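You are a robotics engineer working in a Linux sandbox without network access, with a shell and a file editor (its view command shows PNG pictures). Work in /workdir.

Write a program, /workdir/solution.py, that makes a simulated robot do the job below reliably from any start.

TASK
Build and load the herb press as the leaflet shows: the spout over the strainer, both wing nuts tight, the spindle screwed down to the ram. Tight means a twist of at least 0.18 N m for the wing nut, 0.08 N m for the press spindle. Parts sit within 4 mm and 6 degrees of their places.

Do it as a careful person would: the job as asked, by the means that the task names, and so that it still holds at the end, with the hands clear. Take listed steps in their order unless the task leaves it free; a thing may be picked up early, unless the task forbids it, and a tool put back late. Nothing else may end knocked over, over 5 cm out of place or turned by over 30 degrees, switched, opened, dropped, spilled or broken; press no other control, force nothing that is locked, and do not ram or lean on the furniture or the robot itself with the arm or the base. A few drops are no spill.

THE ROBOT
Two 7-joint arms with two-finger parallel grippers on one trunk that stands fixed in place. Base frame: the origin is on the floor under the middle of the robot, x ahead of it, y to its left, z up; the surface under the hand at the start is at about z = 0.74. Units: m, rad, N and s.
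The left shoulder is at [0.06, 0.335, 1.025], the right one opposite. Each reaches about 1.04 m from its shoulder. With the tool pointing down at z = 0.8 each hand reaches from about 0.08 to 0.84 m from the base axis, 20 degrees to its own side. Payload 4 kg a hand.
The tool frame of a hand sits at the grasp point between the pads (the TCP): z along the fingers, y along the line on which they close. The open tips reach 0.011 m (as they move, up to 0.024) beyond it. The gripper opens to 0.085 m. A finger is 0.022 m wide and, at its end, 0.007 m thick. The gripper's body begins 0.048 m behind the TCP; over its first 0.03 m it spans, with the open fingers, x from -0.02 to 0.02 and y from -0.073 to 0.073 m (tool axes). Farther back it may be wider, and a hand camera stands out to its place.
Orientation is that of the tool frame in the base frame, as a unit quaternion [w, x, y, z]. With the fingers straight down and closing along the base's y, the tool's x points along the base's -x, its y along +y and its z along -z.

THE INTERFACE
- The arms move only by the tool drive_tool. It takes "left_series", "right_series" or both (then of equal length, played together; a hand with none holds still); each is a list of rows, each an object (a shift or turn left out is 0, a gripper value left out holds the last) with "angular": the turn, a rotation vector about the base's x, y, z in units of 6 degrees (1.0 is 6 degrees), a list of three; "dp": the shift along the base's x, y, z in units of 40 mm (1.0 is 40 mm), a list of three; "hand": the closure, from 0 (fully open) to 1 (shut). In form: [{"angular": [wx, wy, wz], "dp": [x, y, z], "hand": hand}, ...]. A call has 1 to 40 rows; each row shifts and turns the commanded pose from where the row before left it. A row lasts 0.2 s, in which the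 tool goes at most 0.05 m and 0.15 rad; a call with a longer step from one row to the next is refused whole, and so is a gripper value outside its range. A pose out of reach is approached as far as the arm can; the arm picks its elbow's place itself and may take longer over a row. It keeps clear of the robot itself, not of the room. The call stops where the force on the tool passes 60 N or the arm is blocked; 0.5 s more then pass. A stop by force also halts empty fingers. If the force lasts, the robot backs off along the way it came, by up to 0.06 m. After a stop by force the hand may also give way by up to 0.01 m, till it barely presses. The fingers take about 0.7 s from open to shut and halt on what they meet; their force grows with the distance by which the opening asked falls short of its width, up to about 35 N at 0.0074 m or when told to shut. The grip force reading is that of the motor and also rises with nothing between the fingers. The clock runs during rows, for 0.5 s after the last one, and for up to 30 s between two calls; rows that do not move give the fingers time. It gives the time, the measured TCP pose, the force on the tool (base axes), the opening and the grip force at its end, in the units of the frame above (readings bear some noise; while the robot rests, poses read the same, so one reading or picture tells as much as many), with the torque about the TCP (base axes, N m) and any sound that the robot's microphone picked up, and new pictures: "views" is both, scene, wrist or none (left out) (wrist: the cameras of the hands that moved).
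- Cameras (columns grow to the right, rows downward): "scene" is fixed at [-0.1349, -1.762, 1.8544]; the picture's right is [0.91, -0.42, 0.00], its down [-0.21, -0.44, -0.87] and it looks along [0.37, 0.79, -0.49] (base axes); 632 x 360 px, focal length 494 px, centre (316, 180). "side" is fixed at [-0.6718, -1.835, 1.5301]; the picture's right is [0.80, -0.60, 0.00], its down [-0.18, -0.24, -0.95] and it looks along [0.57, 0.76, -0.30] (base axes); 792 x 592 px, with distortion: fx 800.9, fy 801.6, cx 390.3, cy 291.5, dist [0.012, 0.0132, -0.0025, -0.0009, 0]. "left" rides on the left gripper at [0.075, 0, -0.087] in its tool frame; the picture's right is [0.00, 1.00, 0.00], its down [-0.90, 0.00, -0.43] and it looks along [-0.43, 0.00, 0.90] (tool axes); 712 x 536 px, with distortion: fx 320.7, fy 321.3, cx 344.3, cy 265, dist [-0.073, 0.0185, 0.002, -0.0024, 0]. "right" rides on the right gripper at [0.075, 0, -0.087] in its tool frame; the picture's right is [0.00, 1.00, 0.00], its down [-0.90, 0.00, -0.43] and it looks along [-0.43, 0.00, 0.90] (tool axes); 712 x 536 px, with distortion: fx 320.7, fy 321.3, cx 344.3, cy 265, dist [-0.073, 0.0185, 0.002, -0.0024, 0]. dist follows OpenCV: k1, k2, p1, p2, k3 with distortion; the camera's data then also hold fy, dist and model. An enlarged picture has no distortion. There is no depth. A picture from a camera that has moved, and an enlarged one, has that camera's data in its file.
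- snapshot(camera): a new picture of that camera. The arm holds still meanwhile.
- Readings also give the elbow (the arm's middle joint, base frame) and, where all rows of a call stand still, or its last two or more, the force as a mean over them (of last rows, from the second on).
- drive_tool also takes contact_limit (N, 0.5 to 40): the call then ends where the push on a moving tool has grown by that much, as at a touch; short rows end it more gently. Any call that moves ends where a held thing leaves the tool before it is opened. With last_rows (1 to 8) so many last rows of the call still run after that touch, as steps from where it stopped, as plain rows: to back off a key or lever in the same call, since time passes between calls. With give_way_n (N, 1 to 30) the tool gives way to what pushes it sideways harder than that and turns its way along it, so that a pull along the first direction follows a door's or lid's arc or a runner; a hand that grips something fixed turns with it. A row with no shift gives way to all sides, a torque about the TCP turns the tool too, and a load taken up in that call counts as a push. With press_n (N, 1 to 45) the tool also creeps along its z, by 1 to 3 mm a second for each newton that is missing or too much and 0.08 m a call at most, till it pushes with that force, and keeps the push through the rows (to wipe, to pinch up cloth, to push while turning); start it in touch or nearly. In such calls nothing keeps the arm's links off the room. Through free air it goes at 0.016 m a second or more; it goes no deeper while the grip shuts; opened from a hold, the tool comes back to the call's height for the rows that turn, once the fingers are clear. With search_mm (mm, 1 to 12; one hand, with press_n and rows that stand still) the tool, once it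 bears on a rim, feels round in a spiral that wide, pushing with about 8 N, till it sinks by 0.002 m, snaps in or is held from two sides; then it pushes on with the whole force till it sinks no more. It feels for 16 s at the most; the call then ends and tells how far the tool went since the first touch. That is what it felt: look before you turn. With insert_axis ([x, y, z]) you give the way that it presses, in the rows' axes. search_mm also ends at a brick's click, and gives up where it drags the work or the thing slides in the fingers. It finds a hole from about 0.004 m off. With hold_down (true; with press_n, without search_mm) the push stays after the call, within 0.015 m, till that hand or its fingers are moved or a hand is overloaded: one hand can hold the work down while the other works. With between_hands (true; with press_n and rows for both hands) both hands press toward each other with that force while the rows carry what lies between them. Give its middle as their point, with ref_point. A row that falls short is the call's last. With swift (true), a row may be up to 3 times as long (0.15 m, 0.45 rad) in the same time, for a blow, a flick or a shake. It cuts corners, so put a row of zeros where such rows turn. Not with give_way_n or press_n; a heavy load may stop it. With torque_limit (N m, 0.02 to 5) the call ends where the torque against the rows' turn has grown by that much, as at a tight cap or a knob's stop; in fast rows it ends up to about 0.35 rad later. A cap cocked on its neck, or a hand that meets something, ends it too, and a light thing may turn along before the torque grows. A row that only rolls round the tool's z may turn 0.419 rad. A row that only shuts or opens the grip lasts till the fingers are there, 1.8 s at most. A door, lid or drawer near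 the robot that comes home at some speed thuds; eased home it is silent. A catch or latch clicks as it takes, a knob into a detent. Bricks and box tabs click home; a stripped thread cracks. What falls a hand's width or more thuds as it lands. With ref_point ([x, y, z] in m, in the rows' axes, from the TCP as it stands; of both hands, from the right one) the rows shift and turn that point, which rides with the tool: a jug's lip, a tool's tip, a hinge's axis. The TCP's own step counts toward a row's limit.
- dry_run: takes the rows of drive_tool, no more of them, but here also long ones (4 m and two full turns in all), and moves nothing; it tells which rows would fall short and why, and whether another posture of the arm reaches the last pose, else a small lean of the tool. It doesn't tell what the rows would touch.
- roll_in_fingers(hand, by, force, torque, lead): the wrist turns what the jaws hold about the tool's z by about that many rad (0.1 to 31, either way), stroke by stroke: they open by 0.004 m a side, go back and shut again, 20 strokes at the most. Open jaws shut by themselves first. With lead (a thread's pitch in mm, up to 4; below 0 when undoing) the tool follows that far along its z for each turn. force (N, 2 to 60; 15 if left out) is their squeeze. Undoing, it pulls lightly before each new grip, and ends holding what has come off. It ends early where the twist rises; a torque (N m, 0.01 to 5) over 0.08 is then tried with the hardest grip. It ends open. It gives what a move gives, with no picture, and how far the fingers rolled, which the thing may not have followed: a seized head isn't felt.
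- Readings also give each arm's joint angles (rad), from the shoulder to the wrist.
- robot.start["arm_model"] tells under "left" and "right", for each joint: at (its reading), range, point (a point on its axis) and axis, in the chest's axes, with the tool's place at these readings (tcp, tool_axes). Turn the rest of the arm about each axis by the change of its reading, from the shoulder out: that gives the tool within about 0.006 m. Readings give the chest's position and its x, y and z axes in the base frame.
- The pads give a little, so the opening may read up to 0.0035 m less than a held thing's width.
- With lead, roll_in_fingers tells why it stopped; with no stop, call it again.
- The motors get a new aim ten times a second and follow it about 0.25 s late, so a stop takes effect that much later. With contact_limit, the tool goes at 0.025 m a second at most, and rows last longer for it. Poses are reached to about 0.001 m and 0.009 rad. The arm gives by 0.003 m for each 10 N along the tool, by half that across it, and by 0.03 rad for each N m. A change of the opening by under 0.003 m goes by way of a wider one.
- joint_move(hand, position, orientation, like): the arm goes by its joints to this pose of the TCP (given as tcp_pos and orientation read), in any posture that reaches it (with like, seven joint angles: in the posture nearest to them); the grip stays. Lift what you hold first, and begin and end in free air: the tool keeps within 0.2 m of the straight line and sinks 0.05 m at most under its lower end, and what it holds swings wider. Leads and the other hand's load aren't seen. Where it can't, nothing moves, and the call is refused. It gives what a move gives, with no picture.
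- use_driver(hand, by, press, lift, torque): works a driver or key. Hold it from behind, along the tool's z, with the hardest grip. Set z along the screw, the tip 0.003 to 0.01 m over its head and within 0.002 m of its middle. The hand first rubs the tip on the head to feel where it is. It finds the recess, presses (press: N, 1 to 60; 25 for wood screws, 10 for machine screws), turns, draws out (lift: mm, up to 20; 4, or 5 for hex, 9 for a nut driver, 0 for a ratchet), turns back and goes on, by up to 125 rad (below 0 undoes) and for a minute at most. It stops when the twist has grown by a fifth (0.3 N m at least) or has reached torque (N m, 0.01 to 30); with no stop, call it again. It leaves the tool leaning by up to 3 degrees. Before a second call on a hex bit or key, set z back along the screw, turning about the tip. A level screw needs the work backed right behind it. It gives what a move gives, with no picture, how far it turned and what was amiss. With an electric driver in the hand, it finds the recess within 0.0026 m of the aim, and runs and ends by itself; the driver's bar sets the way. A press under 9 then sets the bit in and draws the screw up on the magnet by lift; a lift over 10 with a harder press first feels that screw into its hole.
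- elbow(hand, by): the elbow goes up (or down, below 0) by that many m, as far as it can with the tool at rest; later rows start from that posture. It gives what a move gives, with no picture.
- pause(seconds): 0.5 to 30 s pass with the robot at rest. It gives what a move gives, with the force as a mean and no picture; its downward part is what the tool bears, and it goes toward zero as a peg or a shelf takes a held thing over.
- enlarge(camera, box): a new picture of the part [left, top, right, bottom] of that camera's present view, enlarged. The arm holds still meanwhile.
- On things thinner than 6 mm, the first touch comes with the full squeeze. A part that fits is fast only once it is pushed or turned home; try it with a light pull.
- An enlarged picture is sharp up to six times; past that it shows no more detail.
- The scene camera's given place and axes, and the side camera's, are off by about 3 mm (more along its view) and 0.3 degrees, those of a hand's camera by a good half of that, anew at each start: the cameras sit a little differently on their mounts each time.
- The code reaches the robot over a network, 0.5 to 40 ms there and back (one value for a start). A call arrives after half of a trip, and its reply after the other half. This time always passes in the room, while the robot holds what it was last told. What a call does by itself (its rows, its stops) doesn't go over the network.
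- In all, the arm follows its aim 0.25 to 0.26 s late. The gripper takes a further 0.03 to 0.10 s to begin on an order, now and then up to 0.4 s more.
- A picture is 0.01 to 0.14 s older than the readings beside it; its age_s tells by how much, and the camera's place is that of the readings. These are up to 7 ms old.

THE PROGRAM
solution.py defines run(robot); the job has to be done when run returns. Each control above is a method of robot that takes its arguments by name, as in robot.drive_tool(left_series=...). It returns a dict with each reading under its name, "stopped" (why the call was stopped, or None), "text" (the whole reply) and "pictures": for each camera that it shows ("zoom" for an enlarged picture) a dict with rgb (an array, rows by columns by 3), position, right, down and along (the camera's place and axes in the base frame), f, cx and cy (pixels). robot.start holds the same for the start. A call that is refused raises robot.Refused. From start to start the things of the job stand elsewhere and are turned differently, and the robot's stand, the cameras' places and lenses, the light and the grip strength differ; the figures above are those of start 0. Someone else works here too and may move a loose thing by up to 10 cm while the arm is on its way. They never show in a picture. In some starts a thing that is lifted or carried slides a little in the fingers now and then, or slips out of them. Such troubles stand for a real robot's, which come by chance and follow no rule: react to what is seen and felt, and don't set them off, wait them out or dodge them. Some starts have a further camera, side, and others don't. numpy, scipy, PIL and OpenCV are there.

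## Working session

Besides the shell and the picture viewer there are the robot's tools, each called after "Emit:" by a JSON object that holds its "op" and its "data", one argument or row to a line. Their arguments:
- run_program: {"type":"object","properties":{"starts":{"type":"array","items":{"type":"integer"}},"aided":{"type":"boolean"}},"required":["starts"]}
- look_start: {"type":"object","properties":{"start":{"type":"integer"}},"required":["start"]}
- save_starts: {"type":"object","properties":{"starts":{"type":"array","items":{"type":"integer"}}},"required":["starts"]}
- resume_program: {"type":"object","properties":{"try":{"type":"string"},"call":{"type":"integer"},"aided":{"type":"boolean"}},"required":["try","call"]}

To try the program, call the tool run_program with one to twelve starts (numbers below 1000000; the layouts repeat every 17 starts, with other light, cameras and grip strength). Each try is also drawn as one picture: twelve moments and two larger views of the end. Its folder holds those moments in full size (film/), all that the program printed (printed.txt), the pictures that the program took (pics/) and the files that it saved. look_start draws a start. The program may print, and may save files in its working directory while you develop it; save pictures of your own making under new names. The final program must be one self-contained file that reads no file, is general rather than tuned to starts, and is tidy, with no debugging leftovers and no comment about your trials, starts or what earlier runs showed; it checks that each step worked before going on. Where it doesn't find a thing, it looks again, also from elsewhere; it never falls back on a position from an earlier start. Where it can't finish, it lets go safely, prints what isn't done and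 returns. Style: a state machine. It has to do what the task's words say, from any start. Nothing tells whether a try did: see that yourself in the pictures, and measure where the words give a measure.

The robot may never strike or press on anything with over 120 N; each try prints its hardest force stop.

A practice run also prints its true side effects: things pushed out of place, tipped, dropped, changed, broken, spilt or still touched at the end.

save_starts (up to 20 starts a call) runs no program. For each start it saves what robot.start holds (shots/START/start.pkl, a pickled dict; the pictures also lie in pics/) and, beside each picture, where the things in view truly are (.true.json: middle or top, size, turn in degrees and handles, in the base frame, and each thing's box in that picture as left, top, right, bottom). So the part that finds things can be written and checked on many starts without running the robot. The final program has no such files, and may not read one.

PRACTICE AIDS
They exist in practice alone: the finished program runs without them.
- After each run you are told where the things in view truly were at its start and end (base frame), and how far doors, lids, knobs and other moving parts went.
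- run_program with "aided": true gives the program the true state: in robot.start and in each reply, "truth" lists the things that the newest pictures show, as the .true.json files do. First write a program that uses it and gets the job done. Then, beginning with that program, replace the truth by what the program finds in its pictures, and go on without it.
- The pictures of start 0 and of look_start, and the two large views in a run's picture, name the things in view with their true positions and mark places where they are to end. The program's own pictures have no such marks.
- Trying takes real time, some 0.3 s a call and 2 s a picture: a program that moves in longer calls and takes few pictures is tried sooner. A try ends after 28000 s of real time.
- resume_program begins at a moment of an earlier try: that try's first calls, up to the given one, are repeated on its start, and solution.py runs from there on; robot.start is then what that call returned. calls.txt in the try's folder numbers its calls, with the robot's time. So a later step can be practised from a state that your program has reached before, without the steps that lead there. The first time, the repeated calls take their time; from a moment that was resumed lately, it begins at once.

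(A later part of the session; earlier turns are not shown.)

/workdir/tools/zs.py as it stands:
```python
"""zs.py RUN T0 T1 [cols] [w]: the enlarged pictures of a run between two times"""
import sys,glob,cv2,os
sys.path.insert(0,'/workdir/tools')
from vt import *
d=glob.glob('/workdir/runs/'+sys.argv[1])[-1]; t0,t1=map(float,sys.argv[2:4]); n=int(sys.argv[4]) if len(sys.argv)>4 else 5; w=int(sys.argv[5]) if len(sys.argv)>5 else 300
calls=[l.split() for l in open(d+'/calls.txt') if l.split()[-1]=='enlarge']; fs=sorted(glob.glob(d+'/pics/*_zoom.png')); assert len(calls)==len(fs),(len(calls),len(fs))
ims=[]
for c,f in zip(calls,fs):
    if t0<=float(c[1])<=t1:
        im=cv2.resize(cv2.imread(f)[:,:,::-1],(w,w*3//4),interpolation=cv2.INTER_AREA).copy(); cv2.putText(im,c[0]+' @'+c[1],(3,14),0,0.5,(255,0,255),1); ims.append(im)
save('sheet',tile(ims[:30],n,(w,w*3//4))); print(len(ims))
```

Emit:
{"op": "run_program", "data": {
  "starts": [121,122,123,124]
}}

```text
start 121: the program ran to its end; ended at 1317 s after 615 calls; force stops 0; side effects: none; picture: runs/053_start121/film.png
truly, at the start (base frame, m): press frame middle [0.566, 0.053, 0.833], turned 143.0 degrees; oil cup middle [0.349, -0.002, 0.755], turned 174.0 degrees; brass strainer middle [0.36, 0.161, 0.749], turned -47.0 degrees; drip pan middle [0.489, 0.303, 0.757], turned -53.0 degrees; drain disc middle [0.415, 0.531, 0.745], turned -105.0 degrees; herb bag middle [0.388, 0.435, 0.757], turned -17.0 degrees; stave basket middle [0.366, -0.085, 0.767], turned 147.0 degrees; press ram middle [0.582, -0.203, 0.766], turned -121.0 degrees; press beam middle [0.459, -0.432, 0.75], turned -176.0 degrees; brass collar middle [0.37, 0.055, 0.744], turned -12.0 degrees; brass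 collar middle [0.688, -0.123, 0.744], turned -124.0 degrees; wing nut middle [0.423, -0.239, 0.755], turned 159.0 degrees; wing nut middle [0.31, -0.259, 0.75], turned 85.0 degrees; press spindle middle [0.47, -0.324, 0.784], turned 88.0 degrees; cream parts tray middle [0.495, -0.265, 0.76], turned -90.0 degrees; teal parts tray middle [0.494, 0.346, 0.746], turned -88.0 degrees
truly, at the end (base frame, m): press frame middle [0.566, 0.052, 0.833], turned 143.0 degrees; oil cup middle [0.598, 0.096, 0.767], turned 136.0 degrees; brass strainer middle [0.599, 0.095, 0.783], turned 17.0 degrees; drip pan middle [0.556, 0.04, 0.81], turned 142.0 degrees; drain disc middle [0.548, 0.03, 0.813], turned -112.0 degrees; herb bag middle [0.547, 0.03, 0.831], turned -24.0 degrees; stave basket middle [0.548, 0.029, 0.835], turned -160.0 degrees; press ram middle [0.547, 0.03, 0.865], turned -129.0 degrees; press beam middle [0.548, 0.03, 0.903], turned 143.0 degrees; brass collar middle [0.485, 0.079, 0.913], turned 11.0 degrees; brass collar middle [0.613, -0.018, 0.913], turned -131.0 degrees; wing nut middle [0.485, 0.078, 0.928], turned 14.0 degrees; wing nut middle [0.613, -0.018, 0.928], turned -79.0 degrees; press spindle middle [0.73, 0.345, 0.779], turned -102.0 degrees; teal parts tray middle [0.493, 0.346, 0.746], turned -88.0 degrees; green face cloth middle [0.679, -0.475, 0.771]
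the oil cup is in place
the strainer is in place
the drip pan is in place
the drain disc is in place
the herb bag is in place
the stave basket is in place
the ram is in place
carry: the right arm was stopped: stopped in row 8 (right hand): the held thing left the tool; the commanded pose is now the measured one
the beam is in place
the collar is in place
carry: the right arm was stopped: stopped in row 9 (right hand): the held thing left the tool; the commanded pose is now the measured one
the collar is in place
the wing nut is tight at 0.36 N m
the wing nut is in place
the wing nut is tight at 0.40 N m
the wing nut is in place
carry: the right arm was stopped: stopped in row 7 (right hand): the held thing left the tool; the commanded pose is now the measured one
align: the spindle sits badly in the fingers
align: the spindle sits badly in the fingers
carry: the right arm was stopped: stopped in row 7 (right hand): the held thing left the tool; the commanded pose is now the measured one
carry: the right arm was stopped: stopped in row 8 (right hand): the held thing left the tool; the commanded pose is now the measured one
set_down: the spindle meets nothing where it should rest
set_down: the spindle meets nothing where it should rest
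set_down: the spindle meets nothing where it should rest
set_down: the spindle meets nothing where it should rest
set_down: the spindle meets nothing where it should rest
set_down: the spindle meets nothing where it should rest
set_down: the spindle meets nothing where it should rest
Not done: spindle, spout over the strainer

start 122: the program ran to its end; ended at 807 s after 442 calls; force stops 0; side effects: none; picture: runs/053_start122/film.png
truly, at the start (base frame, m): press frame middle [0.638, -0.112, 0.833], turned 112.0 degrees; oil cup middle [0.441, 0.214, 0.76], turned 131.0 degrees; brass strainer middle [0.416, 0.036, 0.749], turned 149.0 degrees; drip pan middle [0.625, 0.273, 0.757], turned -118.0 degrees; drain disc middle [0.521, 0.145, 0.75], turned -81.0 degrees; herb bag middle [0.481, 0.303, 0.757], turned 35.0 degrees; stave basket middle [0.733, -0.383, 0.767], turned 6.0 degrees; press ram middle [0.635, -0.381, 0.766], turned -119.0 degrees; press beam middle [0.514, -0.603, 0.757], turned -42.0 degrees; brass collar middle [0.387, -0.149, 0.744], turned 75.0 degrees; brass collar middle [0.456, -0.073, 0.744], turned 9.0 degrees; wing nut middle [0.394, -0.46, 0.756], turned -3.0 degrees; wing nut middle [0.47, -0.352, 0.755], turned 92.0 degrees; press spindle middle [0.444, -0.248, 0.779], turned -133.0 degrees; teal parts tray middle [0.544, 0.224, 0.746], turned -90.0 degrees; cream parts tray middle [0.522, -0.433, 0.76], turned -88.0 degrees
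truly, at the end (base frame, m): press frame middle [0.638, -0.112, 0.833], turned 112.0 degrees; oil cup middle [0.689, -0.091, 0.767], turned 168.0 degrees; brass strainer middle [0.689, -0.091, 0.783], turned 157.0 degrees; drip pan middle [0.625, -0.117, 0.81], turned 112.0 degrees; drain disc middle [0.613, -0.122, 0.813], turned -74.0 degrees; herb bag middle [0.612, -0.121, 0.831], turned 116.0 degrees; stave basket middle [0.614, -0.122, 0.835], turned 13.0 degrees; press ram middle [0.613, -0.122, 0.865], turned -111.0 degrees; press beam middle [0.612, -0.122, 0.903], turned -68.0 degrees; brass collar middle [0.642, -0.196, 0.913], turned 67.0 degrees; brass collar middle [0.583, -0.048, 0.913], turned 19.0 degrees; wing nut middle [0.642, -0.196, 0.928], turned 161.0 degrees; wing nut middle [0.583, -0.048, 0.928], turned -145.0 degrees; press spindle middle [0.612, -0.122, 0.926], turned 36.0 degrees; cream parts tray middle [0.522, -0.433, 0.76], turned -88.0 degrees; green face cloth middle [0.73, -0.625, 0.771]
the oil cup is in place
the strainer is in place
the drip pan is in place
the drain disc is in place
the herb bag is in place
the stave basket is in place
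the ram is in place
the beam is in place
the collar is in place
the collar is in place
the wing nut is tight at 0.39 N m
the wing nut is in place
the wing nut is tight at 0.42 N m
the wing nut is in place
the spindle is tight at 0.23 N m
the spindle is in place
The press is built and loaded.

start 123: the program ran to its end; ended at 786 s after 427 calls; force stops 0; side effects: none; picture: runs/053_start123/film.png
truly, at the start (base frame, m): press frame middle [0.538, 0.025, 0.833], turned 87.0 degrees; oil cup middle [0.416, 0.294, 0.76], turned 175.0 degrees; brass strainer middle [0.37, -0.065, 0.749], turned -2.0 degrees; drip pan middle [0.608, 0.316, 0.758], turned 11.0 degrees; drain disc middle [0.406, 0.385, 0.75], turned -33.0 degrees; herb bag middle [0.389, 0.059, 0.752], turned 117.0 degrees; stave basket middle [0.687, -0.282, 0.767], turned 39.0 degrees; press ram middle [0.679, -0.166, 0.761], turned -117.0 degrees; press beam middle [0.476, -0.225, 0.76], turned 77.0 degrees; brass collar middle [0.492, -0.414, 0.749], turned 59.0 degrees; brass collar middle [0.378, -0.379, 0.749], turned -14.0 degrees; wing nut middle [0.363, -0.123, 0.75], turned 17.0 degrees; wing nut middle [0.525, -0.474, 0.75], turned 14.0 degrees; press spindle middle [0.571, -0.234, 0.784], turned 41.0 degrees; cream parts tray middle [0.495, -0.315, 0.76], turned -90.0 degrees; teal parts tray middle [0.496, 0.3, 0.746], turned -98.0 degrees
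truly, at the end (base frame, m): press frame middle [0.538, 0.025, 0.833], turned 87.0 degrees; oil cup middle [0.594, 0.022, 0.767], turned -143.0 degrees; brass strainer middle [0.594, 0.021, 0.783], turned 54.0 degrees; drip pan middle [0.524, 0.027, 0.81], turned 88.0 degrees; drain disc middle [0.511, 0.028, 0.813], turned -36.0 degrees; herb bag middle [0.511, 0.029, 0.831], turned 117.0 degrees; stave basket middle [0.511, 0.028, 0.835], turned 23.0 degrees; press ram middle [0.51, 0.027, 0.865], turned -121.0 degrees; press beam middle [0.511, 0.027, 0.903], turned 87.0 degrees; brass collar middle [0.515, 0.106, 0.913], turned 56.0 degrees; brass collar middle [0.505, -0.054, 0.913], turned 3.0 degrees; wing nut middle [0.506, -0.053, 0.928], turned 162.0 degrees; wing nut middle [0.515, 0.107, 0.928], turned -163.0 degrees; press spindle middle [0.511, 0.027, 0.926], turned -138.0 degrees; cream parts tray middle [0.495, -0.315, 0.76], turned -90.0 degrees; green face cloth middle [0.68, -0.525, 0.771]
truly, parts that move: white mailer back wall turns from 90 (shut) to 0 (open) degrees: -0 at the start, -0 to -0 on the way, -0 at the end; white mailer right back ear turns from 90 (shut) to 0 (open) degrees: 0 at the start, 0 to 0 on the way, 0 at the end
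the oil cup is in place
the strainer is in place
the drip pan is in place
the drain disc is in place
the herb bag is in place
the stave basket is in place
the ram is in place
the beam is in place
carry: the right arm was stopped: stopped in row 7 (right hand): the held thing left the tool; the commanded pose is now the measured one
the collar is in place
the collar is in place
the wing nut is tight at 0.40 N m
the wing nut is in place
the wing nut is tight at 0.37 N m
the wing nut is in place
the spindle is tight at 0.29 N m
the spindle is in place
The press is built and loaded.

start 124: the program ran to its end; ended at 766 s after 431 calls; force stops 0; side effects: none; picture: runs/053_start124/film.png
truly, at the start (base frame, m): press frame middle [0.577, 0.033, 0.833], turned 80.0 degrees; oil cup middle [0.594, 0.254, 0.76], turned 43.0 degrees; brass strainer middle [0.823, 0.029, 0.749], turned 20.0 degrees; drip pan middle [0.66, 0.381, 0.757], turned 78.0 degrees; drain disc middle [0.541, 0.363, 0.75], turned -86.0 degrees; herb bag middle [0.762, 0.139, 0.752], turned -5.0 degrees; stave basket middle [0.754, -0.148, 0.767], turned 118.0 degrees; press ram middle [0.493, -0.146, 0.761], turned -169.0 degrees; press beam middle [0.615, -0.472, 0.758], turned 132.0 degrees; brass collar middle [0.668, -0.122, 0.744], turned -54.0 degrees; brass collar middle [0.565, -0.277, 0.749], turned -47.0 degrees; wing nut middle [0.785, -0.03, 0.75], turned 5.0 degrees; wing nut middle [0.565, -0.137, 0.75], turned -116.0 degrees; press spindle middle [0.839, -0.209, 0.779], turned 91.0 degrees; teal parts tray middle [0.64, 0.315, 0.746], turned -86.0 degrees; cream parts tray middle [0.645, -0.315, 0.76], turned -90.0 degrees
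truly, at the end (base frame, m): press frame middle [0.577, 0.033, 0.833], turned 80.0 degrees; oil cup middle [0.632, 0.023, 0.767], turned 72.0 degrees; brass strainer middle [0.631, 0.023, 0.783], turned 24.0 degrees; drip pan middle [0.561, 0.035, 0.81], turned 80.0 degrees; drain disc middle [0.548, 0.037, 0.813], turned -81.0 degrees; herb bag middle [0.55, 0.038, 0.831], turned -44.0 degrees; stave basket middle [0.549, 0.038, 0.835], turned 109.0 degrees; press ram middle [0.549, 0.038, 0.865], turned -164.0 degrees; press beam middle [0.55, 0.037, 0.903], turned -100.0 degrees; brass collar middle [0.536, -0.041, 0.913], turned -50.0 degrees; brass collar middle [0.563, 0.117, 0.913], turned 4.0 degrees; wing nut middle [0.563, 0.117, 0.928], turned 83.0 degrees; wing nut middle [0.535, -0.041, 0.928], turned 11.0 degrees; press spindle middle [0.55, 0.037, 0.926], turned -159.0 degrees; teal parts tray middle [0.64, 0.315, 0.746], turned -86.0 degrees; cream parts tray middle [0.645, -0.315, 0.76], turned -90.0 degrees
the oil cup is in place
the strainer is in place
the drip pan is in place
the drain disc is in place
the herb bag is in place
the stave basket is in place
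the ram is in place
the beam is in place
the collar is in place
the collar is in place
the wing nut is tight at 0.39 N m
the wing nut is in place
the wing nut is tight at 0.41 N m
the wing nut is in place
the spindle is tight at 0.28 N m
the spindle is in place
The press is built and loaded.
```

```bash
cd /workdir; cmp solution.py data/final_v5.py && echo same; timeout 20 python tools/zs.py 053_start121 900 1320 6 260
```

```text
same
51
```

View /workdir/view/sheet.png

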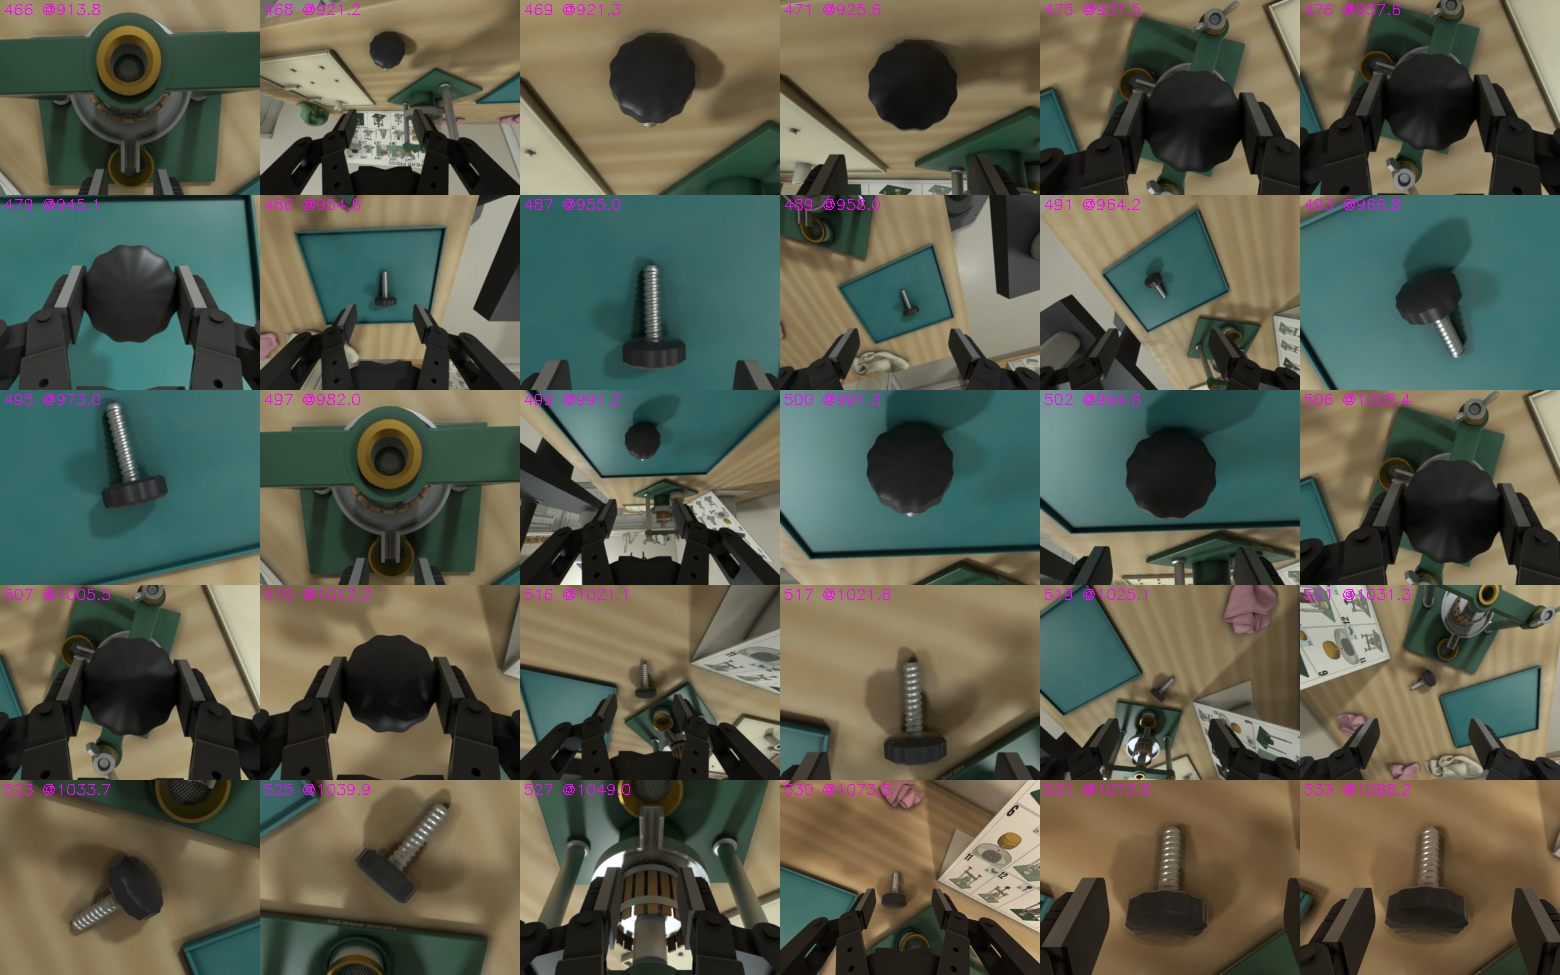

